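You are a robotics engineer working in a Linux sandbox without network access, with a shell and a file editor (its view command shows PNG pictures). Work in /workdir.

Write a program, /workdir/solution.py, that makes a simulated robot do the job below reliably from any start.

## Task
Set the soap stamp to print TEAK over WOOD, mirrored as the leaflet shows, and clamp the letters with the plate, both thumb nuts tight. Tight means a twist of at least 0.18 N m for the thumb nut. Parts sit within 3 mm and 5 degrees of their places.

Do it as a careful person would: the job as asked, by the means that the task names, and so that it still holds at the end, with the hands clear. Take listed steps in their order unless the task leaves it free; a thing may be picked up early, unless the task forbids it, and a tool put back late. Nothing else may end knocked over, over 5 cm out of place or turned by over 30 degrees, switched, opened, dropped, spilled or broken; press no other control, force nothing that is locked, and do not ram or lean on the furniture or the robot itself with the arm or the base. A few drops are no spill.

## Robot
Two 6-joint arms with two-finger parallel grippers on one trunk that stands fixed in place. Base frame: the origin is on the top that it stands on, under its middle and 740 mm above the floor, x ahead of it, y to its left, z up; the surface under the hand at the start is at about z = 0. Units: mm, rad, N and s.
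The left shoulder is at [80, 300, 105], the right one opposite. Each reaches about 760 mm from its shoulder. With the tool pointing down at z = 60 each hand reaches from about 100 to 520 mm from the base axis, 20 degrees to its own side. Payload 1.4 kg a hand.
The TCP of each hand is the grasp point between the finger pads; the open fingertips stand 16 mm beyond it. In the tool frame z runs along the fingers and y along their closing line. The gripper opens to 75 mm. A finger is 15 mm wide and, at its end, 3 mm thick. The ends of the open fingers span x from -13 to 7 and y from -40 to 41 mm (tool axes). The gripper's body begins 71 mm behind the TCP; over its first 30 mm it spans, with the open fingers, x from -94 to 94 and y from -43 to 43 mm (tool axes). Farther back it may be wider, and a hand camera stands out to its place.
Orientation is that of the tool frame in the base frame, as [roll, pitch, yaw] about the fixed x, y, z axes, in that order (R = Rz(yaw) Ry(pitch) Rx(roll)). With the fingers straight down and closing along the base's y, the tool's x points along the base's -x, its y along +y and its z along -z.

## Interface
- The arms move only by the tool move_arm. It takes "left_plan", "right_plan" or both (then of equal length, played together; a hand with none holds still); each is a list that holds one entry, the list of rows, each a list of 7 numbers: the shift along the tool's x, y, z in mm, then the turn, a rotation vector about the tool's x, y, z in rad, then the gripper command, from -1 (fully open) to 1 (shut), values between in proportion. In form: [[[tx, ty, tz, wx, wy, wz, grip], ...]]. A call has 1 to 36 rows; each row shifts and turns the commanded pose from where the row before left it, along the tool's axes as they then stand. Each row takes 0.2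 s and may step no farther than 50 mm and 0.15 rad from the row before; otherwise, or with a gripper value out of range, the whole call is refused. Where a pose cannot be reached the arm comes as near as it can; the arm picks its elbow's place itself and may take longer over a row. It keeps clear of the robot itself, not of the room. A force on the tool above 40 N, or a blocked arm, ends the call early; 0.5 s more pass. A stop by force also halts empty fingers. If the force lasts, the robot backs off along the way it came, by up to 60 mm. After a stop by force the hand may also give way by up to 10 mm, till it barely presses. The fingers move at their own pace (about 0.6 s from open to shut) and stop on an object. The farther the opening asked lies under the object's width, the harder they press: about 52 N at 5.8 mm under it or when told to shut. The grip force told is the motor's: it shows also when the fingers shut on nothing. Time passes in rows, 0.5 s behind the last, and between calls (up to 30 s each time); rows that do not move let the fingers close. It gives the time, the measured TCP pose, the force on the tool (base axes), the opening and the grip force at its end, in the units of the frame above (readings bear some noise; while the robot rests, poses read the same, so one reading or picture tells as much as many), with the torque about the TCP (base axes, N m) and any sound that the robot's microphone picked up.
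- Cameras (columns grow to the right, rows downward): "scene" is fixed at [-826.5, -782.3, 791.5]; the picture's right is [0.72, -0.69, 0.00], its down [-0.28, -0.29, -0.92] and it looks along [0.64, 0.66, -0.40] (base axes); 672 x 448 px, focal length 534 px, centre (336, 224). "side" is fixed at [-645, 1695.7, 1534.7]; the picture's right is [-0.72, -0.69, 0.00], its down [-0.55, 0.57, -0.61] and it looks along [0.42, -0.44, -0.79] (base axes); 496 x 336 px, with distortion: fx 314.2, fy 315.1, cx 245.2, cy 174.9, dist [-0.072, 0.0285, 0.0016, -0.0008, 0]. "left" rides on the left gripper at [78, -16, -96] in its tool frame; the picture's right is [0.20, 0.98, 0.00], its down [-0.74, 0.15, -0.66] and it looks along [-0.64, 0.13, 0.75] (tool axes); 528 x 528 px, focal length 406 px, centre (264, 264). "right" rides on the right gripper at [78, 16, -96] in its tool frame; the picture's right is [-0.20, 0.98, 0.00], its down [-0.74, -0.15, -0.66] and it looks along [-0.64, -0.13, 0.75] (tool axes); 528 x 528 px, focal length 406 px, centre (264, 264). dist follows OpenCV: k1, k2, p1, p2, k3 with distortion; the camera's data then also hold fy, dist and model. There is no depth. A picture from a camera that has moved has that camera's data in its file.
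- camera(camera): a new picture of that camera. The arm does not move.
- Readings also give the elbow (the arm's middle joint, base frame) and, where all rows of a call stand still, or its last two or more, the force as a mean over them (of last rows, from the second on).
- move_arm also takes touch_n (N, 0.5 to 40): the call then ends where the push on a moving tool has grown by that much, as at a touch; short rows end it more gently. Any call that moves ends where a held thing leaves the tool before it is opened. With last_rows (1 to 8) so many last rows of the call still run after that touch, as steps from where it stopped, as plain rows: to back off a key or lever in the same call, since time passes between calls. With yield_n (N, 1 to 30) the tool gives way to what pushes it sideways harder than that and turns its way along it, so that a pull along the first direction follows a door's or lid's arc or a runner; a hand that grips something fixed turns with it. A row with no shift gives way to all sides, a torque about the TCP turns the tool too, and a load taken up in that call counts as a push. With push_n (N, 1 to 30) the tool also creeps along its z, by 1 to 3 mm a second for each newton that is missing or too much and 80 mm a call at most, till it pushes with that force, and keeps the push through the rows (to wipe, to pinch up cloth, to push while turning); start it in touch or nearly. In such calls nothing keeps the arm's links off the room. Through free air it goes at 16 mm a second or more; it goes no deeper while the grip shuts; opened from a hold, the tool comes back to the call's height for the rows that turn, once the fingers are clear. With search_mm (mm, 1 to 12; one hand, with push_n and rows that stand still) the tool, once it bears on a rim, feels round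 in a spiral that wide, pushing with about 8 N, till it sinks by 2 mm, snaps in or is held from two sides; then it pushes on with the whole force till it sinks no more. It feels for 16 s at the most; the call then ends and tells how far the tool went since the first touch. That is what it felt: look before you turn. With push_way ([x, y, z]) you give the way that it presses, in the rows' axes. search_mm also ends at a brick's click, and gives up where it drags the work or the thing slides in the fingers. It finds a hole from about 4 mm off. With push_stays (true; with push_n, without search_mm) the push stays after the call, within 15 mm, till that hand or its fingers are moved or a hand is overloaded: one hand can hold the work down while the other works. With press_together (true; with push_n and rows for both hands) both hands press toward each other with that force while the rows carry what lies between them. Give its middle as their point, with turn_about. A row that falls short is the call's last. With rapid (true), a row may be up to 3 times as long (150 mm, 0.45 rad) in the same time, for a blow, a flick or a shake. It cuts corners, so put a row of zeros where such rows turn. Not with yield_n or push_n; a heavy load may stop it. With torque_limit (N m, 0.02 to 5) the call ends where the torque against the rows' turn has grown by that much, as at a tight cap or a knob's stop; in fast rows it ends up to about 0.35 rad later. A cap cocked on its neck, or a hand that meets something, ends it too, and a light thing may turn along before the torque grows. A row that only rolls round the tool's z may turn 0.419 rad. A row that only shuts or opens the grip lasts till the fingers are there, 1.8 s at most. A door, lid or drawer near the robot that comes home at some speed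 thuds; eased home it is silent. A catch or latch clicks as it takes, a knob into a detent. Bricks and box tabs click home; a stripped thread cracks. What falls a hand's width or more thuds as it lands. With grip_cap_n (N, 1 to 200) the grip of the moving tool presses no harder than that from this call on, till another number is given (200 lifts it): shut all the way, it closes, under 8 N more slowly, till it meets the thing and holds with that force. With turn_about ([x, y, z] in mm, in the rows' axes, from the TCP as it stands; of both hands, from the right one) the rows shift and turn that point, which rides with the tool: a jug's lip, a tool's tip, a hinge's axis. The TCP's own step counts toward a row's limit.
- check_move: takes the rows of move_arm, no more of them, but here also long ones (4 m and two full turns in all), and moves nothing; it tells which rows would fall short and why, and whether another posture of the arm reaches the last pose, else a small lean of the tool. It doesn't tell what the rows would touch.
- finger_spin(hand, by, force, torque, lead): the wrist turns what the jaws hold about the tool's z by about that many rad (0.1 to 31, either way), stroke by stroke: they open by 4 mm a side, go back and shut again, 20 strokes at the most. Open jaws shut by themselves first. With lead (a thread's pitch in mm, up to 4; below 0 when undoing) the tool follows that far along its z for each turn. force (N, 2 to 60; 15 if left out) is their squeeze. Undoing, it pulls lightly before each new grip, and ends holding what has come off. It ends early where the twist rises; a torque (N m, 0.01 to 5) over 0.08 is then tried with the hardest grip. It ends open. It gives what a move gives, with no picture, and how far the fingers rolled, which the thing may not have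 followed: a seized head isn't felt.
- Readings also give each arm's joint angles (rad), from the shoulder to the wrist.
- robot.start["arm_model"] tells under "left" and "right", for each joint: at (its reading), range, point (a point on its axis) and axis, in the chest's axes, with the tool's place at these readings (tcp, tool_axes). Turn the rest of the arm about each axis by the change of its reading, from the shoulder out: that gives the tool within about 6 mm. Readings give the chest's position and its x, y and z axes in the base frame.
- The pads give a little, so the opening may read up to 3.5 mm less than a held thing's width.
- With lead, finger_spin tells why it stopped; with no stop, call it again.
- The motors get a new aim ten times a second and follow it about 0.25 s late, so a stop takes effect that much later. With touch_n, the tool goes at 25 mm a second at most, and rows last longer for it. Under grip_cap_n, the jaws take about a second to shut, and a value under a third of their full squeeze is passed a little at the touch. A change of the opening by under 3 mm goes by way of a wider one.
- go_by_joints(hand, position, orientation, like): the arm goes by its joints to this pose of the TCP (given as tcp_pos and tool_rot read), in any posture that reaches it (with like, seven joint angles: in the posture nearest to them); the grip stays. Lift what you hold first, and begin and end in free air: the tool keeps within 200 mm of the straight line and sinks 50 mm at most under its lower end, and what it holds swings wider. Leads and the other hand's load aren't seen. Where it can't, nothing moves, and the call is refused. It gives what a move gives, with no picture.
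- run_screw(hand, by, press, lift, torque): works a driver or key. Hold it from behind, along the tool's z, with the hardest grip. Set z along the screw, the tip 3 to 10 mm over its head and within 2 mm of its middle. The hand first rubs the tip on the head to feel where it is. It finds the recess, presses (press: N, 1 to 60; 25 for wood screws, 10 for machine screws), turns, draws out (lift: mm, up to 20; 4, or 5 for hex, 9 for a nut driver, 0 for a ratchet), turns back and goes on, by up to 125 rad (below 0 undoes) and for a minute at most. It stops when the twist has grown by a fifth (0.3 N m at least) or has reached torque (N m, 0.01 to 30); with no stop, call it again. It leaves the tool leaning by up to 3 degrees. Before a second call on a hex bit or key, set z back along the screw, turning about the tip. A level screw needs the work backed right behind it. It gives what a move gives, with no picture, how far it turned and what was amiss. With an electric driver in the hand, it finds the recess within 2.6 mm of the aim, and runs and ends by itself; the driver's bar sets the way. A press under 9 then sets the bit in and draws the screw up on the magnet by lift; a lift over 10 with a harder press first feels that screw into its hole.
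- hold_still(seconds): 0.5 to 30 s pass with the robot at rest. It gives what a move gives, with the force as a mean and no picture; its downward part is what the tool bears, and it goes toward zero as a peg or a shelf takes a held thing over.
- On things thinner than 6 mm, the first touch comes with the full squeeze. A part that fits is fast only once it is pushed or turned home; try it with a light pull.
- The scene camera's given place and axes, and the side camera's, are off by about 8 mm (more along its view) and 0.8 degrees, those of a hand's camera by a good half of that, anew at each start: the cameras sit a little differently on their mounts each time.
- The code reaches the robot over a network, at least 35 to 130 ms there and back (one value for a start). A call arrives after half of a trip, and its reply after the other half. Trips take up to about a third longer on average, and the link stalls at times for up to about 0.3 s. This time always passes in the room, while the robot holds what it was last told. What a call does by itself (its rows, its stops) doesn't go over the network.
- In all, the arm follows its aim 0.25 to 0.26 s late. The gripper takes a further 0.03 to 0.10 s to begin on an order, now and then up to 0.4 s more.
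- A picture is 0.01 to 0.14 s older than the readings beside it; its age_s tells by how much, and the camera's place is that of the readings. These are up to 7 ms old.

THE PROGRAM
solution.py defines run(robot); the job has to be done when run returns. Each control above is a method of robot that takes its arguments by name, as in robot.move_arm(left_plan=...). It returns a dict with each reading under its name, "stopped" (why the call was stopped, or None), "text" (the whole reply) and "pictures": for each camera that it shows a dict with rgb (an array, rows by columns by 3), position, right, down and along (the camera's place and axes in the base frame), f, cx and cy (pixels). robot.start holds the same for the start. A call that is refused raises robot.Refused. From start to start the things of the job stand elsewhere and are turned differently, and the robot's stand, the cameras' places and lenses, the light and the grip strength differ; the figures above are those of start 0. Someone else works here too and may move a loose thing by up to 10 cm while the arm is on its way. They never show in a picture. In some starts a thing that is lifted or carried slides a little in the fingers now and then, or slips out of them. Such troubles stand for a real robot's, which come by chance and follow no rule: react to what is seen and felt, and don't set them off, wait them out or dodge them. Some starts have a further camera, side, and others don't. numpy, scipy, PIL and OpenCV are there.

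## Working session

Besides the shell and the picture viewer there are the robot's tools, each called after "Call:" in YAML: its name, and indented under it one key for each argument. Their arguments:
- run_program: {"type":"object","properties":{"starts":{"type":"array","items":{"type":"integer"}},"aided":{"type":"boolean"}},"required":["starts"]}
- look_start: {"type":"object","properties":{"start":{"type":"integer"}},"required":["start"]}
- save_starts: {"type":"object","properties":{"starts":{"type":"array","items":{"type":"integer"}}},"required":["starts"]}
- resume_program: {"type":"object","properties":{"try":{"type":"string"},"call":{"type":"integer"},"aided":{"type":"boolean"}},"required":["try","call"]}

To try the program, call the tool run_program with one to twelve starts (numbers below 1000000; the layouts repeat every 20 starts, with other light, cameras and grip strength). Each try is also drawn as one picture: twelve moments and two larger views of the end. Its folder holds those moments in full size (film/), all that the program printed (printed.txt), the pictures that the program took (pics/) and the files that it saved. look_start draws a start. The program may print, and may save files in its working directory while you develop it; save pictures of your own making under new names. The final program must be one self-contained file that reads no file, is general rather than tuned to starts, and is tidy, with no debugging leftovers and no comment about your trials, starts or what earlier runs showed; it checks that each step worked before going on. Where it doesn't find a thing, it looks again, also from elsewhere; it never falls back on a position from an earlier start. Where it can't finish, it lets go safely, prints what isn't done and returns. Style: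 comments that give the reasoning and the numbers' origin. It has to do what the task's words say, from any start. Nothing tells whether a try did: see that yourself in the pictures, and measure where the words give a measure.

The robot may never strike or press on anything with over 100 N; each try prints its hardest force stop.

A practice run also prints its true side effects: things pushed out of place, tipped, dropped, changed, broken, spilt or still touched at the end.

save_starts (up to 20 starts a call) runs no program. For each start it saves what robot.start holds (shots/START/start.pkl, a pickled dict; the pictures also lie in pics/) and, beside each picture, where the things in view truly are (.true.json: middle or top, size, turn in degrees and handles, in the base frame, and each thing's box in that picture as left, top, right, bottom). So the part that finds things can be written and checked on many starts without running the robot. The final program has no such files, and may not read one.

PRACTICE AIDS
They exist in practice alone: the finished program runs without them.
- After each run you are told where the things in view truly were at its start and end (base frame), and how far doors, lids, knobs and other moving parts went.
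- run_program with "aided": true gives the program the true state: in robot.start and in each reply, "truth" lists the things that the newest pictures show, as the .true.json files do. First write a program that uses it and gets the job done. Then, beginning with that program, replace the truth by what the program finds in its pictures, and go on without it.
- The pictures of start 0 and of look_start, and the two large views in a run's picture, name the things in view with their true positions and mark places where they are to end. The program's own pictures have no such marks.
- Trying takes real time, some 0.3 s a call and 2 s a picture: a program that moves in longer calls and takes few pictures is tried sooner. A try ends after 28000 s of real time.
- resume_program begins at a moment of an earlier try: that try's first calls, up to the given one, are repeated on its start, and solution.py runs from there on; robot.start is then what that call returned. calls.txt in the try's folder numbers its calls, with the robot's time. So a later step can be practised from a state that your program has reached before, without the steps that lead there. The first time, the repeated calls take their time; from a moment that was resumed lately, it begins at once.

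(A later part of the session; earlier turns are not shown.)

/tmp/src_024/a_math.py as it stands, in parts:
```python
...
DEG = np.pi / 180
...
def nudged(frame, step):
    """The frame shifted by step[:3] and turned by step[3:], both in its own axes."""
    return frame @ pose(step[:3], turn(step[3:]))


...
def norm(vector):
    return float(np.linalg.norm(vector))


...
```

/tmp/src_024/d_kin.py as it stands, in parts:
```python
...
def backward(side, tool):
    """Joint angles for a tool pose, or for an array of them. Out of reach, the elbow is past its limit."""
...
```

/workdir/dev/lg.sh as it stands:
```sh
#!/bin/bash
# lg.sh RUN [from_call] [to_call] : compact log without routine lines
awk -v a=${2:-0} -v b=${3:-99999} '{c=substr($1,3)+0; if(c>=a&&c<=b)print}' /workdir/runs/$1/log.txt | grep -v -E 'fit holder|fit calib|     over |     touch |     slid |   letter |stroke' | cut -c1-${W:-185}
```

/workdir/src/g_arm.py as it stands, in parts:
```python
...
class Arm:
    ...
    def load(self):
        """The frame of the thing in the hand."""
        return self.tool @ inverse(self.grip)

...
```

View /workdir/runs/025_start149/film.png

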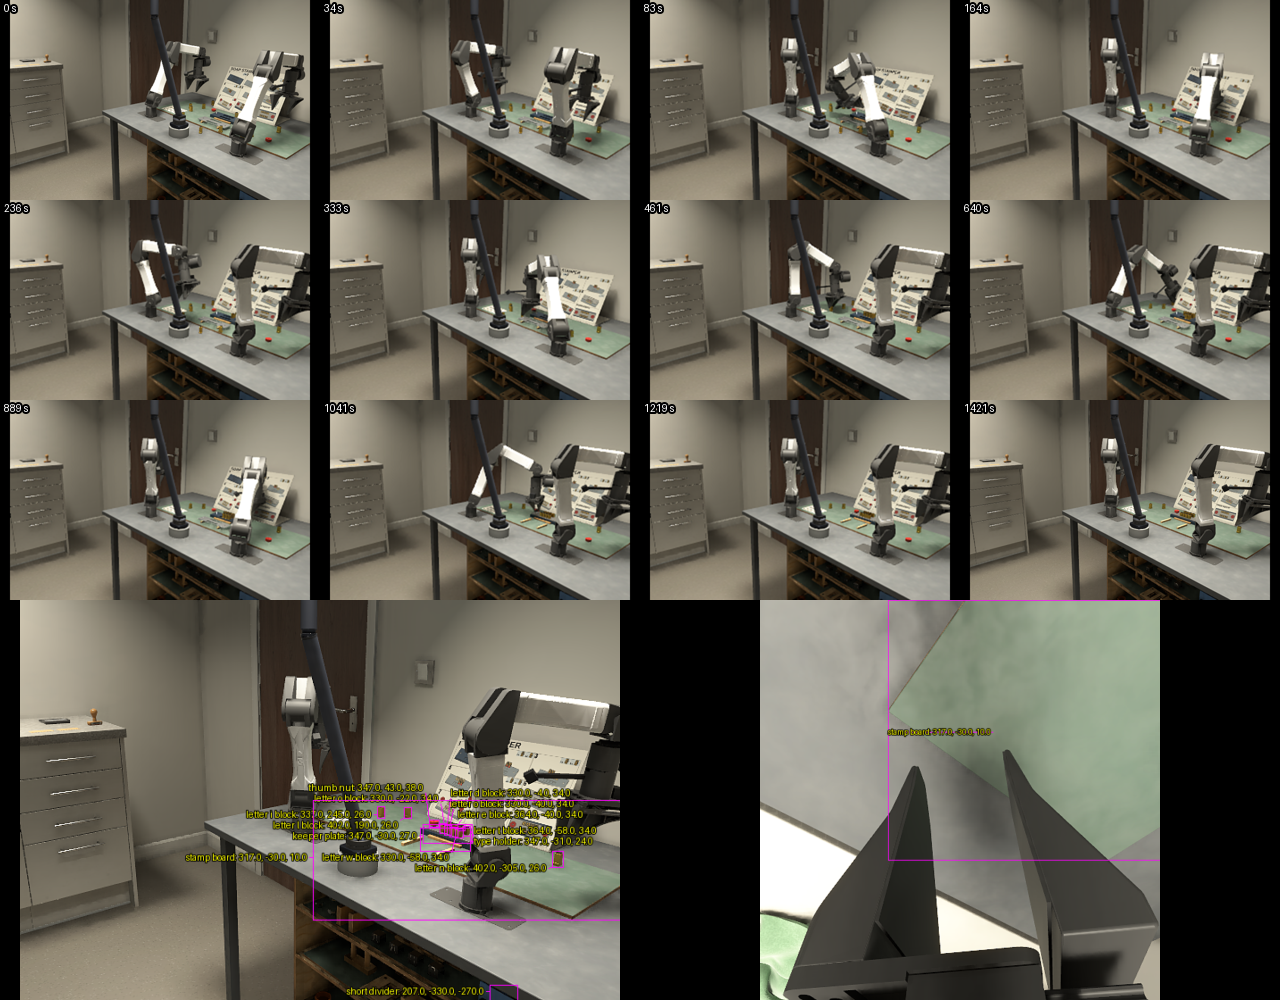

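```bash
cd /workdir; echo 94; W=190 dev/lg.sh 025_start94 168 216 | grep -v ' top \['; W=190 dev/lg.sh 025_start94 355 380; echo 148; W=190 dev/lg.sh 025_start148 250 285| grep -v ' top \['; echo 134;  W=190 dev/lg.sh 025_start134 400 440
```

```text
94
[c168 p52 t334]     down [ 1.45  2.39 -7.9 ] f [-1.43 -2.    4.03]
[c169 p52 t337]     straight [ 1.84  2.63 -6.93] f [-3.44 -0.94  4.64]
[c174 p53 t343] PLAN brass W 0.89 w3.4 [359. 217.  27.] yaw 90 tilt 0 | true  w  d=[-3.7 -1.5  1.4] yaw 101.0 tilt 0
[c174 p53 t343]      left direct 28.0 1.2 [0. 0. 0.] grip [-5.8  0.  34.4] z [ 0.41  0.   -0.91] joints [ 21.  16. 104.  69. 115. 110.] cpu 46
[c176 p54 t350]   take W 1.04 w5.2 [ 3.94 -0.08 -1.44] [-0.   -0.    7.05] | true  w  d=[-3.8  2.4 -0.1] yaw 101.0 tilt 0
[c176 p54 t350] SETBACK there is no free way
[c176 p54 t350] PLAN brass W 1.04 w5.2 [359. 221.  26.] yaw 97 tilt 0 | true  w  d=[-3.8  2.4 -0.1] yaw 101.0 tilt 0
[c176 p54 t350]      left relay 28.0 1.2 [0. 0. 0.] grip [ 0.   1.5 36. ] z [ 0.  0. -1.] joints [ 12.  20. 100.  61.  93.  17.] cpu 47
[c178 p55 t355]   take W 2.37 w6.3 [-1.08 -0.22  1.35] [0.   0.   1.25] | true  w  d=[-3.4  1.4  1.3] yaw 101.0 tilt 0
[c180 p56 t359]   take W 3.38 w7.1 [-1.5   0.21  0.77] [0.   0.   3.09] | true  w  d=[-3.8  0.9  0.7] yaw 101.0 tilt 0
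[c182 p56 t363]   grip w 14.1 miss [-0.1  -0.21  0.14] [ 0.06  0.08 -0.09] f [1.3 0.1 0.8]
[c184 p57 t364]   fit hold 0.94 44 [0.8  0.47 0.19] [ 0.94  0.27 -0.06]
[c186 p58 t371]   fit hold 0.87 40 [ 0.03 -0.08 -0.13] [-0.15  0.07  0.24]
[c187 p58 t373]   down at [319.  32.  45.] dz 0.04 f [ 0.7 -2.8  9.3]
[c190 p58 t376] PLAN brass W 3.38 w2.0 [321.  31.  26.] yaw 0 tilt 0 | true  w  d=[-1.   2.1  0.4] yaw 1.0 tilt 0
[c190 p58 t376]      right direct 28.0 1.2 [0. 0. 0.] grip [-0.  -1.5 36. ] z [ 0.  0. -1.] joints [ 56.  44.  62.  72.  88. -35.] cpu 51
[c193 p59 t387]   take W 3.77 w6.0 [ 0.65 -2.45  1.95] [ 0.   -0.    0.53] | true  w  d=[-0.3 -0.4  2.3] yaw 1.0 tilt 0
[c195 p60 t391]   take W 3.75 w6.9 [ 1.84 -3.82  2.78] [ 0.   -0.    0.07] | true  w  d=[ 1.  -1.7  3.1] yaw 1.0 tilt 0
[c197 p60 t394]   grip w 14.3 miss [-0.58  0.22  0.61] [ 0.18 -0.12  0.23] f [-1.5 -2.1  0.7]
[c198 p60 t395] SETBACK it has slipped out of the fingers
[c199 p60 t396] move_arm stop: stopped in row 2 (right hand): the held thing left the tool; the commanded pose is now the measured one | stopped in row 2 (right hand): the held thing left th
[c203 p61 t408] PLAN brass W 0.03 w2.4 [ 173. -172.    8.] yaw -118 tilt 96 | true  o  d=[ 0.9 -5.5 -0.6] yaw 63.0 tilt 97
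[c203 p61 t408]      right relay 28.0 1.2 [0. 0. 0.] grip [ 0.  15.5 29.8] z [-0.   -0.95 -0.31] joints [ 63. -19. 143.  53. 112.  90.] cpu 54
[c206 p62 t417]   take W 0.11 w2.0 [-3.98  3.65  5.59] [ 0.    1.06 -0.11] | true  o  d=[-2.8  0.4  2.5] yaw 63.0 tilt 97
[c208 p63 t419]   take W 0.03 w2.2 [-3.25  3.35  5.91] [ 0.    0.52 -0.05] | true  o  d=[-3.3  0.   2.1] yaw 63.0 tilt 97
[c210 p63 t422]   grip w 13.9 miss [ 0.85 -0.    0.84] [ 0.1   0.24 -0.17] f [-0.2 -0.6 -0.2]
[c212 p64 t423]   fit hold58 0.41 17 [ 0.44 -3.68 -0.65] [-0.03  0.35 -0.22]
[c212 p64 t423]   fit hold 0.88 30 [ 0.33  0.61 -0.33] [-0.28  0.31 -0.09]
[c214 p64 t434] move_arm stop: stopped in row 9 (right hand): the held thing left the tool; the commanded pose is now the measured one | stopped in row 9 (right hand): the held thing left th
[c214 p64 t434] SETBACK stopped in row 9 (right hand): the held thing left the tool; the commanded pose is now the measured one
[c355 p99 t703]    feel [-0.16 -0.98  0.17] 18.56 f [-0.83  1.48 -0.7 ]
[c356 p99 t704]    feel [-0.4  -1.58  0.17] 14.76 f [-0.11  0.6  -0.8 ]
[c358 p100 t706]   fit hold 0.91 77 [0.97 0.04 0.25] [ 0.16  0.18 -0.  ]
[c358 p100 t706]    feel [ 1.4  -0.63  0.13] 10.91 f [0.39 0.51 0.1 ]
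[c360 p101 t707]   fit hold58 0.56 40 [-0.79 -0.79 -4.  ] [ 0.12  2.62 -0.44]
[c360 p101 t707]   fit hold 0.79 60 [ 0.33 -0.05  0.02] [0.45 0.13 0.04]
[c360 p101 t707]    feel [ 0.43 -0.09  0.26] 7.04 f [ 0.78  0.92 -0.4 ]
[c366 p102 t714]   fit seated 0.92 91 [0.74 0.6  0.34] [ 0.23  0.42 -0.15]
[c366 p102 t714] STATE plate at call 366
[c366 p102 t714] PLAN red None 0.00 w4.1 [333. 129.  16.] yaw 17 tilt 0 | true nut d=[-1.4  0.3 -0.8] yaw 171.0 tilt 0
[c366 p102 t714]      right direct 40.0 1.2 [0. 0. 0.] grip [ 0.  0. 23.] z [ 0.  0. -1.] joints [ 54.  57.  40.  80.  88. 111.] cpu 73
[c368 p103 t720]   take None 0.00 w5.8 [0.76 1.36 3.02] [-0.   -0.    2.86] | true nut d=[-1.1  1.8  2.2] yaw 171.0 tilt 0
[c368 p103 t720] SETBACK there is no free way
[c368 p103 t720] PLAN red None 0.00 w5.8 [333. 130.  19.] yaw 20 tilt 0 | true nut d=[-1.1  1.8  2.2] yaw 171.0 tilt 0
[c368 p103 t720]      left relay 40.0 1.2 [0. 0. 0.] grip [ 0.  0. 23.] z [ 0.  0. -1.] joints [ 34.  23.  97.  60.  92. -23.] cpu 74
[c371 p104 t731]   take None 0.00 w5.1 [-1.67 -0.63 -2.33] [ 0.    0.   -1.63] | true nut d=[-2.4  0.6 -0.1] yaw 171.0 tilt 0
[c373 p105 t734]   take None 0.00 w5.7 [-2.05 -0.84 -2.84] [ 0.    0.   -0.67] | true nut d=[-2.7  0.3 -0.6] yaw 171.0 tilt 0
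[c375 p105 t738]   grip w 26.0 miss [ 0.04 -0.5   0.03] [-0.01  0.11 -0.36] f [-1.3  1.   1.1]
[c377 p106 t739]   fit hold 0.90 44 [ 0.43  1.19 -0.51] [0.12 0.12 0.15]
[c379 p107 t742]   fit hold 0.90 44 [ 0.07 -0.02  0.04] [-0.15 -0.18  0.14]
[c380 p107 t745]   down at [320.  29.  32.] dz -1.36 f [ 2.2 -3.   9.3]
148
[c255 p70 t506]     down [ 3.89  0.06 -7.41] f [-1.1   0.47  2.8 ]
[c256 p70 t510]     straight [ 4.03  0.51 -7.73] f [-1.7   0.66  4.6 ]
[c261 p71 t514] PLAN brass D 2.22 w6.6 [ 354. -196.   27.] yaw 82 tilt 0 | true  d  d=[ 1.1 -2.5  0.8] yaw 81.0 tilt 0
[c261 p71 t514]      right direct 28.0 1.2 [0. 0. 0.] grip [-2.5  0.  35.7] z [-0.14  0.   -0.99] joints [ 15.  10. 111.  62.  96. 114.] cpu 53
[c263 p72 t521]   take D 2.52 w5.2 [-0.03  0.07 -1.82] [-0.   -0.   -2.26] | true  d  d=[ 1.  -2.5 -1. ] yaw 81.0 tilt 0
[c265 p73 t524]   take D 2.21 w4.4 [ 0.42 -0.2  -1.92] [ 0.   -0.   -3.46] | true  d  d=[ 1.3 -2.1 -1.1] yaw 81.0 tilt 0
[c265 p73 t524] SETBACK that pose is out of reach
[c265 p73 t524] PLAN brass D 2.21 w4.4 [ 354. -196.   25.] yaw 78 tilt 0 | true  d  d=[ 1.3 -2.1 -1.1] yaw 81.0 tilt 0
[c265 p73 t524]      right direct 28.0 1.2 [0. 0. 0.] grip [ 1.5 -0.  36. ] z [ 0.  0. -1.] joints [ 12.   8. 115.  57.  89. 115.] cpu 55
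[c267 p74 t527]   take D 2.61 w4.7 [ 0.02 -0.03 -0.19] [-0.    0.    0.98] | true  d  d=[ 1.4 -2.1 -1.3] yaw 81.0 tilt 0
[c269 p75 t530]   take D 2.38 w5.3 [ 0.05  0.4  -1.62] [-0.   -0.    0.99] | true  d  d=[ 0.9 -2.  -2.8] yaw 81.0 tilt 0
[c271 p75 t533]   grip w 13.2 miss [-0.83 -1.15  1.12] [ 0.1  -0.18 -0.09] f [-0.5  0.4  1.8]
[c273 p76 t534]   fit hold 0.81 29 [-1.38 -0.68  0.29] [-0.09 -0.41 -0.2 ]
[c276 p77 t544]   fit hold 0.85 35 [ 0.08 -0.33  0.11] [-0.3   0.14  0.64]
[c283 p77 t560]     down [ -0.34   1.49 -10.12] f [ 2.3   0.32 -1.2 ]
[c284 p77 t563]     straight [ -0.52   1.87 -10.4 ] f [ 0.21 -0.42  2.8 ]
134
[c400 p106 t730]   fit seated 0.90 70 [-0.    0.41 -0.37] [0.09 0.22 0.04]
[c400 p106 t730] STATE plate at call 400
[c400 p106 t730] PLAN red None 0.00 w4.4 [337. 126.  17.] yaw 19 tilt 0 | true nut d=[ 0.1 -0.2  0.2] yaw 171.0 tilt 0
[c400 p106 t730]      right direct 40.0 1.2 [0. 0. 0.] grip [ 0.  0. 23.] z [ 0.  0. -1.] joints [ 53.  58.  40.  80.  88. 109.] cpu 70
[c401 p106 t737]   LAG right [3.97 4.93 0.78] [-1.48  0.53 -0.12] [-2.1 -2.8 -0.7]
[c402 p107 t737]   take None 0.00 w5.8 [-1.23  2.09  1.63] [ 0.   0.  -0.2] | true nut d=[-1.8  1.3  1.8] yaw 171.0 tilt 0
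[c403 p107 t739]   LAG right [ 5.82  7.34 -0.47] [-2.05  0.7  -0.43] [ 1.4  1.7 -0.3]
[c404 p108 t739]   take None 0.00 w4.5 [-1.36  1.77  1.38] [0.   0.   0.25] | true nut d=[-1.8  1.   1.5] yaw 171.0 tilt 0
[c406 p109 t742]   take None 0.00 w5.2 [-1.51  1.55  1.71] [0.   0.   0.22] | true nut d=[-1.9  0.7  1.9] yaw 171.0 tilt 0
[c407 p109 t745]   LAG right [-4.46 -6.24 -0.92] [ 1.9  -0.68  0.19] [1.3 2.1 0.3]
[c407 p109 t745]   grip w 40.3 miss [ 2.47  7.2  -0.82] [-1.91  0.66 -0.14] f [1.3 2.1 0.3]
[c408 p109 t746]   LAG right [-3.78 -5.64 -1.85] [ 1.49 -0.52  0.06] [2.2 2.3 0.4]
[c409 p109 t747] SETBACK the fingers did not close on it
[c409 p109 t747] PLAN red None 0.00 w5.2 [335. 127.  19.] yaw 19 tilt 0 | true nut d=[1.1 2.7 1.9] yaw 171.0 tilt 0
[c409 p109 t747]      left relay 40.0 1.2 [0. 0. 0.] grip [ 0.  0. 23.] z [ 0.  0. -1.] joints [31. 24. 96. 60. 93.  4.] cpu 74
[c410 p109 t753]   LAG right [-3.63 -1.53 11.3 ] [1.12 0.   0.2 ] [ 0.7 -0.3  0.3]
[c412 p110 t757]   take None 0.00 w4.4 [-5.46  0.4  -2.42] [ 0.   -0.   -1.06] | true nut d=[-4.1  1.1 -0.5] yaw 171.0 tilt 0
[c414 p111 t760]   take None 0.00 w5.3 [-5.48 -0.22 -2.57] [-0.   -0.   -0.93] | true nut d=[-3.9  0.5 -0.7] yaw 171.0 tilt 0
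[c416 p111 t763]   grip w 25.9 miss [ 0.22  0.13 -0.07] [-0.07 -0.08  0.15] f [ 0.8 -0.4 -0.8]
[c418 p112 t764]   fit hold 0.83 40 [ 0.16 -0.18  0.12] [0.29 0.3  0.22]
[c420 p113 t771]   fit hold 0.83 40 [-0.11  0.03  0.01] [0.14 0.37 0.04]
[c421 p113 t774]   down at [320.  31.  31.] dz -0.69 f [-0.1 -1.7  6.4]
[c424 p113 t777] PLAN red None 0.00 w2.0 [321.  30.  17.] yaw -105 tilt 0 | true nut d=[-1.9 -0.8  0. ] yaw 47.0 tilt 0
[c424 p113 t777]      right direct 40.0 1.2 [0. 0. 0.] grip [ 0.  0. 23.] z [ 0.  0. -1.] joints [49. 43. 66. 69. 88. 48.] cpu 76
[c426 p113 t785] move_arm stop: None | right hand out of reach, approached as far as the arm can: row 2 (row 2: joint 4 at its end (1 is at the shoulder); short by 8.0 mm and 0.017 rad)
[c426 p113 t785]   LAG right [-123.46 -457.53   76.31] [ 4.14 -0.46 39.92] [-0.7  0.2 -0.7]
[c426 p113 t785] SETBACK the arm does not get there
[c426 p113 t785] PLAN red None 0.00 w2.0 [321.  30.  17.] yaw -105 tilt 0 | true nut d=[-1.9 -0.8  0. ] yaw 47.0 tilt 0
[c426 p113 t785]      right direct 40.0 1.2 [0. 0. 0.] grip [ 0.  0. 23.] z [ 0.  0. -1.] joints [ 57.  45.  63.  70.  88. -34.] cpu 77
[c428 p114 t791]   take None 0.00 w5.0 [-2.29  0.8   0.05] [ 0.   -0.    0.36] | true nut d=[-0.6  1.2  0. ] yaw 47.0 tilt 0
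[c430 p115 t793]   take None 0.00 w5.4 [-1.51  0.86  0.11] [ 0.   -0.   -0.19] | true nut d=[-0.7  0.5  0.1] yaw 47.0 tilt 0
[c432 p115 t796]   grip w 25.9 miss [ 0.49  0.15 -1.63] [ 0.16 -0.05  0.1 ] f [-0.1 -0.1  1.1]
[c434 p116 t797]   fit hold 0.83 38 [0.73 0.84 0.59] [-0.24  0.19  0.01]
[c436 p117 t804]   fit hold 0.83 35 [-0.04 -0.08  0.03] [-0.13  0.13  0.05]
[c440 p117 t812]    stud -2.35 [ 1.27  0.47 -2.8 ] f [3.4 0.8 8.1]
```

```bash
cd /workdir; ls runs/025_start134 | grep -v '^o[0-9]'; sed -n 400,412p runs/025_start134/calls.txt | cut -c1-250; cat src/d_kin.py; cat > /tmp/t13.py <<'E'
def dbg(*a):pass
exec(open('/workdir/dev/lib.py').read())
LAG,META=pickle.load(open('/workdir/runs/025_start134/meta.pkl','rb'))
for c,side,aim,lag,st,held,f in LAG:
    if 394<=c<=412 or 422<=c<=428:
        rd=nudged(aim,lag);print(c,side,aim[:3,3],(backward(side,aim)/DEG).round(1),((backward(side,rd)-backward(side,aim))/DEG).round(2),f)
E
python3 /tmp/t13.py
```

```text
calls.txt
film
film.png
log.txt
meta.pkl
pics
printed.txt
solution.py
state_letters.pkl
state_plate.pkl
state_survey.pkl
400 730.6 s camera
401 736.7 s move_arm
402 736.8 s camera
403 739.3 s move_arm
404 739.3 s camera
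405 741.7 s move_arm
406 741.8 s camera
407 744.6 s move_arm
408 745.9 s move_arm
409 747.1 s move_arm
410 753.2 s move_arm
411 757.0 s move_arm
412 757.1 s camera
# ----------------------------------------------------------------------------------------------
# The arms' geometry, from robot.start["arm_model"] taken back to zero angles
# ----------------------------------------------------------------------------------------------

BASE = {side: np.array([60.0, -300.0 * sign, 105.0]) for side, sign in HANDED.items()}
SHOULDER, UPPER_ARM, FOREARM, WRIST_DROP = 20.0, 264.0, np.array([245.0, 0, 60.0]), 74.0
WRIST_TO_TCP = np.array([44.0, 0, 166.3])
LOWEST = np.array([-2.583, -1.536, 0.45, -1.536, 0.035, -2.059])      # at 0.24 the elbow is straight
HIGHEST = np.array([3.019, 2.059, 3.054, 1.536, 3.107, 2.059])
DOWN = np.diag([-1.0, 1.0, -1.0])       # fingers down, the camera looking along the base's x


def forward(side, joints):
    sign = HANDED[side]
    swing, shoulder, elbow, bend, lean, roll = joints
    pitch = turn((shoulder + elbow + bend - np.pi) * Y)
    wrist = (SHOULDER * X + turn(shoulder * Y) @ (UPPER_ARM * Z)
             + turn((shoulder + elbow - np.pi / 2) * Y) @ FOREARM - pitch @ (WRIST_DROP * Z))
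    tool = pitch @ turn(-sign * (lean - np.pi / 2) * X) @ turn(-sign * roll * Z) @ DOWN
    return pose(BASE[side], turn(sign * swing * Z)) @ pose(wrist + tool @ WRIST_TO_TCP, tool)


def corner_angle(side, other_side, opposite):
    return np.arccos(np.clip((side ** 2 + other_side ** 2 - opposite ** 2) / (2 * side * other_side), -1, 1))


def backward(side, tool):
    """Joint angles for a tool pose, or for an array of them. Out of reach, the elbow is past its limit."""
    sign = HANDED[side]
    wrist = tool[..., :3, 3] - tool[..., :3, :3] @ WRIST_TO_TCP - BASE[side]
    swing = np.arctan2(wrist[..., 1], wrist[..., 0])
    axes = tool[..., :3, :3] @ DOWN
    cos, sin = np.cos(swing)[..., None], np.sin(swing)[..., None]
    ahead, across = cos * axes[..., 0, :] + sin * axes[..., 1, :], cos * axes[..., 1, :] - sin * axes[..., 0, :]
    pitch = np.arctan2(ahead[..., 2], axes[..., 2, 2])
    lean, roll = -np.arcsin(np.clip(across[..., 2], -1, 1)), np.arctan2(across[..., 0], across[..., 1])
    out = np.hypot(wrist[..., 0], wrist[..., 1]) - SHOULDER + WRIST_DROP * np.sin(pitch)
    up = wrist[..., 2] + WRIST_DROP * np.cos(pitch)
    span, forearm = np.hypot(out, up), norm(FOREARM)
    shoulder = np.arctan2(out, up) - corner_angle(UPPER_ARM, span, forearm)
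    elbow = np.pi - corner_angle(UPPER_ARM, forearm, span) + np.arctan2(FOREARM[2], FOREARM[0])
    return np.stack([sign * swing, shoulder, elbow, pitch + np.pi - shoulder - elbow,
                     np.pi / 2 - sign * lean, -sign * roll], -1)


395 right [391.88 -72.04  37.7 ] [ 38.8  35.   78.2  64.5  88.7 -50.3] [-0.07  0.11 -0.87  0.84  0.14  0.01] [2.8 1.5 6.1]
396 right [392.9 -72.4  40.8] [ 38.7  35.1  77.4  65.4  88.8 -50.3] [-0.16  0.15 -0.3   0.32 -0.07 -0.05] [-2.5 -1.5 -1.4]
397 right [392.9 -72.4  40.8] [ 38.7  35.1  77.4  65.4  88.8 -50.3] [-0.06  0.4  -0.79  0.52 -0.03 -0.12] [-1.7 -1.2 -0.3]
398 right [393.98 -71.96  59.54] [ 38.6  35.   73.3  69.7  88.8 -50.4] [ 0.01  0.17  0.11 -0.16  0.05 -0.17] [-0.3  0.2 -0.5]
399 right [393.9  -72.66  97.91] [ 38.6  34.9  64.7  78.5  88.8 -50.6] [-0.12 -0.07 -0.25  0.08 -0.02  0.06] [-1.8 -2.  -0.6]
401 right [330.33 142.97  54.62] [ 53.4  59.   32.9  85.8  88.1 108.8] [-0.04 -0.09  0.16 -1.64 -0.03 -0.1 ] [-2.1 -2.8 -0.7]
403 right [328.38 144.46  56.27] [ 53.7  59.2  32.2  86.4  88.1 109.3] [-0.05  0.19 -0.01 -2.35  0.01 -0.4 ] [ 1.4  1.7 -0.3]
405 right [328.39 144.13  56.02] [ 53.6  59.2  32.2  86.3  88.1 108.8] [-0.08 -0.56  1.38 -1.72 -0.01 -0.04] [ 1.9  2.6 -0.1]
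407 right [328.46 144.34  38.42] [ 53.7  57.6  39.3  80.8  88.1 108.9] [ 0.    0.31 -0.54  2.25  0.03  0.13] [1.3 2.1 0.3]
408 right [326.68 141.84  38.05] [ 53.7  57.7  39.1  81.7  88.1 108.9] [-0.03 -0.19  0.68  1.09  0.01 -0.02] [2.2 2.3 0.4]
409 right [322.84 135.96  46.17] [ 53.6  58.2  36.3  85.7  88.1 108.9] [-0.02 -0.43  0.99 -0.56 -0.   -0.02] [ 1.   0.8 -0.3]
410 right [ 190.23 -409.27  160.  ] [-40.  -12.1 107.4  84.7  90.   -0. ] [-0.11  0.03 -2.62  2.59  1.12  0.09] [ 0.7 -0.3  0.3]
411 left [340.3  138.07  99.68] [30.8 21.8 84.4 74.4 92.5  3.7] [ 0.17 -0.25  0.45 -0.19 -0.08  0.08] [-0.7  0.4 -0.5]
422 left [328.5  36.9  33.8] [ 52.1  23.3  97.9  58.7  92.5 -99.4] [-0.09 -0.02 -0.18  0.2   0.    0.03] [-0.4  0.1  1.8]
423 left [328.5  36.9  33.8] [ 52.1  23.3  97.9  58.7  92.5 -99.4] [ 0.03 -0.06 -0.1   0.06 -0.02  0.14] [-0.1  1.2  0.8]
424 left [328.61  36.67  52.52] [ 52.2  22.1  95.1  62.6  92.5 -99.3] [ 0.01  0.22 -0.13  0.07  0.08 -0.04] [ 0.4 -0.1 -0.4]
425 left [190.23 409.27 160.  ] [-40.  -12.1 107.4  84.7  90.   -0. ] [-0.07  0.03  0.14 -0.17  0.03 -0.04] [1.1 0.1 0.7]
426 right [317.76  47.53  99.09] [48.4 43.7 50.1 83.9 88.3 47.9] [-86.78 -54.63  52.77   4.01   3.03 -46.89] [-0.7  0.2 -0.7]
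427 right [314.28  48.23  97.46] [ 56.4  45.8  46.4  85.3  88.2 -34.1] [ 0.02 -0.67  1.59 -0.81  0.24 -0.01] [-1.4 -2.8 -1.2]
```

```bash
cd /workdir; grep -rh --include=*.txt 'joints allow' runs | cut -c1-400 | head -5; grep -h 'out of reach, appr\|itself\|keeps clear' runs/02*/log.txt | cut -c1-330 | sort | uniq | head -20; cat > /tmp/t14.py <<'E'
def dbg(*a):pass
exec(open('/workdir/dev/lib.py').read())
R=[]
for d in sorted(glob.glob('/workdir/runs/02[2-5]_*')):
    try: LAG,META=pickle.load(open(d+'/meta.pkl','rb'))
    except Exception: continue
    for c,side,aim,lag,st,held,f in LAG:
        if st or norm(lag[:3])>14: continue
        j=backward(side,aim)/DEG;e=backward(side,nudged(aim,lag))/DEG-j
        R.append(np.r_[j,e,norm(f),aim[2,3],int(d.split('start')[1]),c])
R=np.array(R);print(len(R))
free=R[(R[:,3]>82)]
for lo in range(0,120,15):
    for j4 in (82,84,85,86):
        m=(np.abs(free[:,5])>=lo)&(np.abs(free[:,5])<lo+15)&(free[:,3]>=j4)&(free[:,3]<{82:84,84:85,85:86,86:90}[j4])
        if m.any(): print('roll',lo,'j4',j4,m.sum(),'lag4 min/med %.2f %.2f'%(free[m,9].min(),np.median(free[m,9])),end=' | ')
    print()
print(free[free[:,9]<-1.2].round(1))
E
python3 /tmp/t14.py
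```

```text
[c2 p1 t3] move_arm stop: None | right joints allow a turn about the tool's z of: [2.094, -2.094]
[c4 p2 t6] move_arm stop: None | right joints allow a turn about the tool's z of: [2.094, -2.094]
[c6 p3 t8] move_arm stop: None | right joints allow a turn about the tool's z of: [2.094, -2.094]
[c8 p4 t11] move_arm stop: None | right joints allow a turn about the tool's z of: [1.571, -1.571]
[c10 p5 t14] move_arm stop: None | right joints allow a turn about the tool's z of: [1.571, -1.571]
[c115 p43 t207] move_arm stop: None | right hand out of reach, approached as far as the arm can: row 3 (row 3: joint 4 at its end (1 is at the shoulder); short by 10.0 mm and 0.0 rad)
[c131 p47 t237] move_arm stop: None | left hand out of reach, approached as far as the arm can: row 3 (row 3: joint 4 at its end (1 is at the shoulder); short by 4.0 mm and 0.0 rad)
[c133 p48 t254] move_arm stop: None | left hand out of reach, approached as far as the arm can: row 4 (row 4: joint 4 at its end (1 is at the shoulder); short by 6.0 mm and 0.0 rad)
[c144 p53 t274] move_arm stop: None | left hand out of reach, approached as far as the arm can: row 4 (row 4: joint 4 at its end (1 is at the shoulder); short by 15.0 mm and 0.017 rad)
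[c308 p107 t415] move_arm stop: None | left hand out of reach, approached as far as the arm can: row 4 (row 4: joint 4 at its end (1 is at the shoulder); short by 6.0 mm and 0.0 rad)
[c314 p97 t706] move_arm stop: None | right hand out of reach, approached as far as the arm can: row 15 (row 15: joint 4 at its end (1 is at the shoulder); short by 32.0 mm and 0.14 rad)
[c323 p111 t442] move_arm stop: None | left hand out of reach, approached as far as the arm can: row 4 (row 4: joint 4 at its end (1 is at the shoulder); short by 6.0 mm and 0.0 rad)
[c426 p113 t785] move_arm stop: None | right hand out of reach, approached as far as the arm can: row 2 (row 2: joint 4 at its end (1 is at the shoulder); short by 8.0 mm and 0.017 rad)
[c625 p159 t1270] move_arm stop: None | right hand out of reach, approached as far as the arm can: row 2 (row 2: joint 4 at its end (1 is at the shoulder); short by 4.0 mm and 0.017 rad)
24549
roll 0 j4 82 587 lag4 min/med -0.53 -0.00 | roll 0 j4 84 686 lag4 min/med -1.16 -0.14 | roll 0 j4 85 7 lag4 min/med -0.45 0.18 | roll 0 j4 86 2 lag4 min/med -0.19 0.27 | 
roll 15 j4 82 70 lag4 min/med -1.33 -0.06 | roll 15 j4 84 66 lag4 min/med -1.77 0.01 | roll 15 j4 85 16 lag4 min/med -0.70 0.00 | 
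roll 30 j4 82 176 lag4 min/med -1.18 -0.08 | roll 30 j4 84 9 lag4 min/med -0.54 0.04 | roll 30 j4 85 10 lag4 min/med -0.81 0.11 | 
roll 45 j4 82 390 lag4 min/med -1.37 -0.04 | roll 45 j4 84 174 lag4 min/med -1.74 -0.02 | roll 45 j4 85 60 lag4 min/med -1.08 -0.18 | roll 45 j4 86 2 lag4 min/med -0.33 -0.11 | 
roll 60 j4 82 298 lag4 min/med -1.21 -0.10 | roll 60 j4 84 161 lag4 min/med -1.18 -0.20 | roll 60 j4 85 51 lag4 min/med -1.30 -0.33 | roll 60 j4 86 4 lag4 min/med -0.79 -0.12 | 
roll 75 j4 82 40 lag4 min/med -1.03 -0.16 | roll 75 j4 84 14 lag4 min/med -0.67 0.03 | roll 75 j4 85 19 lag4 min/med -1.31 -0.03 | roll 75 j4 86 1 lag4 min/med -0.35 -0.35 | 
roll 90 j4 82 45 lag4 min/med -0.99 -0.06 | roll 90 j4 84 8 lag4 min/med -0.81 -0.11 | roll 90 j4 85 19 lag4 min/med -0.73 -0.10 | 
roll 105 j4 82 14 lag4 min/med -0.97 0.09 | roll 105 j4 84 5 lag4 min/med -0.76 -0.20 | roll 105 j4 85 7 lag4 min/med -1.64 -0.81 | roll 105 j4 86 6 lag4 min/med -2.83 -1.67 | 
[[ 56.6  50.9  36.8  82.1  90.2  18.5  -0.1  -1.1   2.3  -1.3  -0.3   0.1   1.1  97.4  83.  254. ]
 [ 40.4  57.3  34.3  85.1  87.9  63.2   0.   -1.    2.1  -1.3  -0.3   0.5   4.4  61.6  83.  448. ]
 [ 38.5  52.4  44.2  82.   91.3  54.9  -0.1  -1.    1.9  -1.4  -0.1   0.9   3.3  56.1  91.  522. ]
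 [ 46.1  51.2  46.6  83.7  90.6 -60.7  -0.   -1.    1.7  -1.2   0.2  -0.2   1.7  57.7 117.  536. ]
 [ 37.2  52.7  43.5  83.5  88.4  49.3   0.   -0.8   1.5  -1.3   0.2   0.6   2.5  58.4 121.  559. ]
 [ 37.2  52.7  44.   83.1  88.4  49.3  -0.   -1.    1.6  -1.3  -0.1   0.9   2.9  57.  121.  595. ]
 [ 16.6  46.1  44.3  85.8  67.6 -76.6   0.2  -0.6   1.4  -1.3   0.2   0.7   2.2 102.  122.  206. ]
 [ 24.2  54.8  40.4  83.5  90.1 -50.8  -0.1  -1.2   1.9  -1.4  -0.2  -1.    1.1  54.4 130.  687. ]
 [ 53.6  59.   32.7  86.   87.9 109.2  -0.   -0.7   1.4  -1.6   0.2   0.2   6.1  56.1 134.  604. ]
 [ 53.5  59.1  32.5  86.9  87.8 108.7  -0.   -0.1  -0.2  -2.8   0.    0.    5.3  55.4 134.  608. ]
 [ 53.4  59.   32.9  85.8  88.1 108.8  -0.   -0.1   0.2  -1.6  -0.   -0.1   3.6  54.6 134.  401. ]
 [ 53.7  59.2  32.2  86.4  88.1 109.3  -0.    0.2  -0.   -2.3   0.   -0.4   2.2  56.3 134.  403. ]
 [ 53.6  59.2  32.2  86.3  88.1 108.8  -0.1  -0.6   1.4  -1.7  -0.   -0.    3.2  56.  134.  405. ]
 [ 49.3  56.9  34.9  84.6  86.8 -52.4   0.1  -0.9   1.6  -1.7  -0.2  -1.6   1.8  58.8 143.  447. ]
 [ 49.3  56.9  34.9  84.6  86.8 -52.4   0.2  -0.8   1.5  -1.3   0.1  -1.    1.9  58.8 143.  448. ]
 [ 49.3  56.8  34.9  84.6  86.8 -52.4   0.1  -0.4   0.7  -1.3  -0.4  -1.6   2.6  58.6 143.  451. ]
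 [ 49.3  56.8  35.2  84.4  86.8 -52.4   0.1  -0.6   1.1  -1.6  -0.3  -1.5   6.8  58.1 143.  463. ]
 [ 49.3  56.7  35.5  84.2  86.8 -52.4   0.1  -0.7   1.1  -1.4  -0.1  -1.9   1.   57.3 143.  483. ]
 [ 49.8  52.9  38.6  85.3  86.3 -73.3   0.   -0.9   1.9  -1.2  -0.    0.1   1.6  74.5 143.  532. ]
 [ 66.4  53.9  29.   84.1  87.2 -23.9   0.   -0.1   0.1  -1.8   0.3   0.3   2.8 106.1 149.  342. ]]
```

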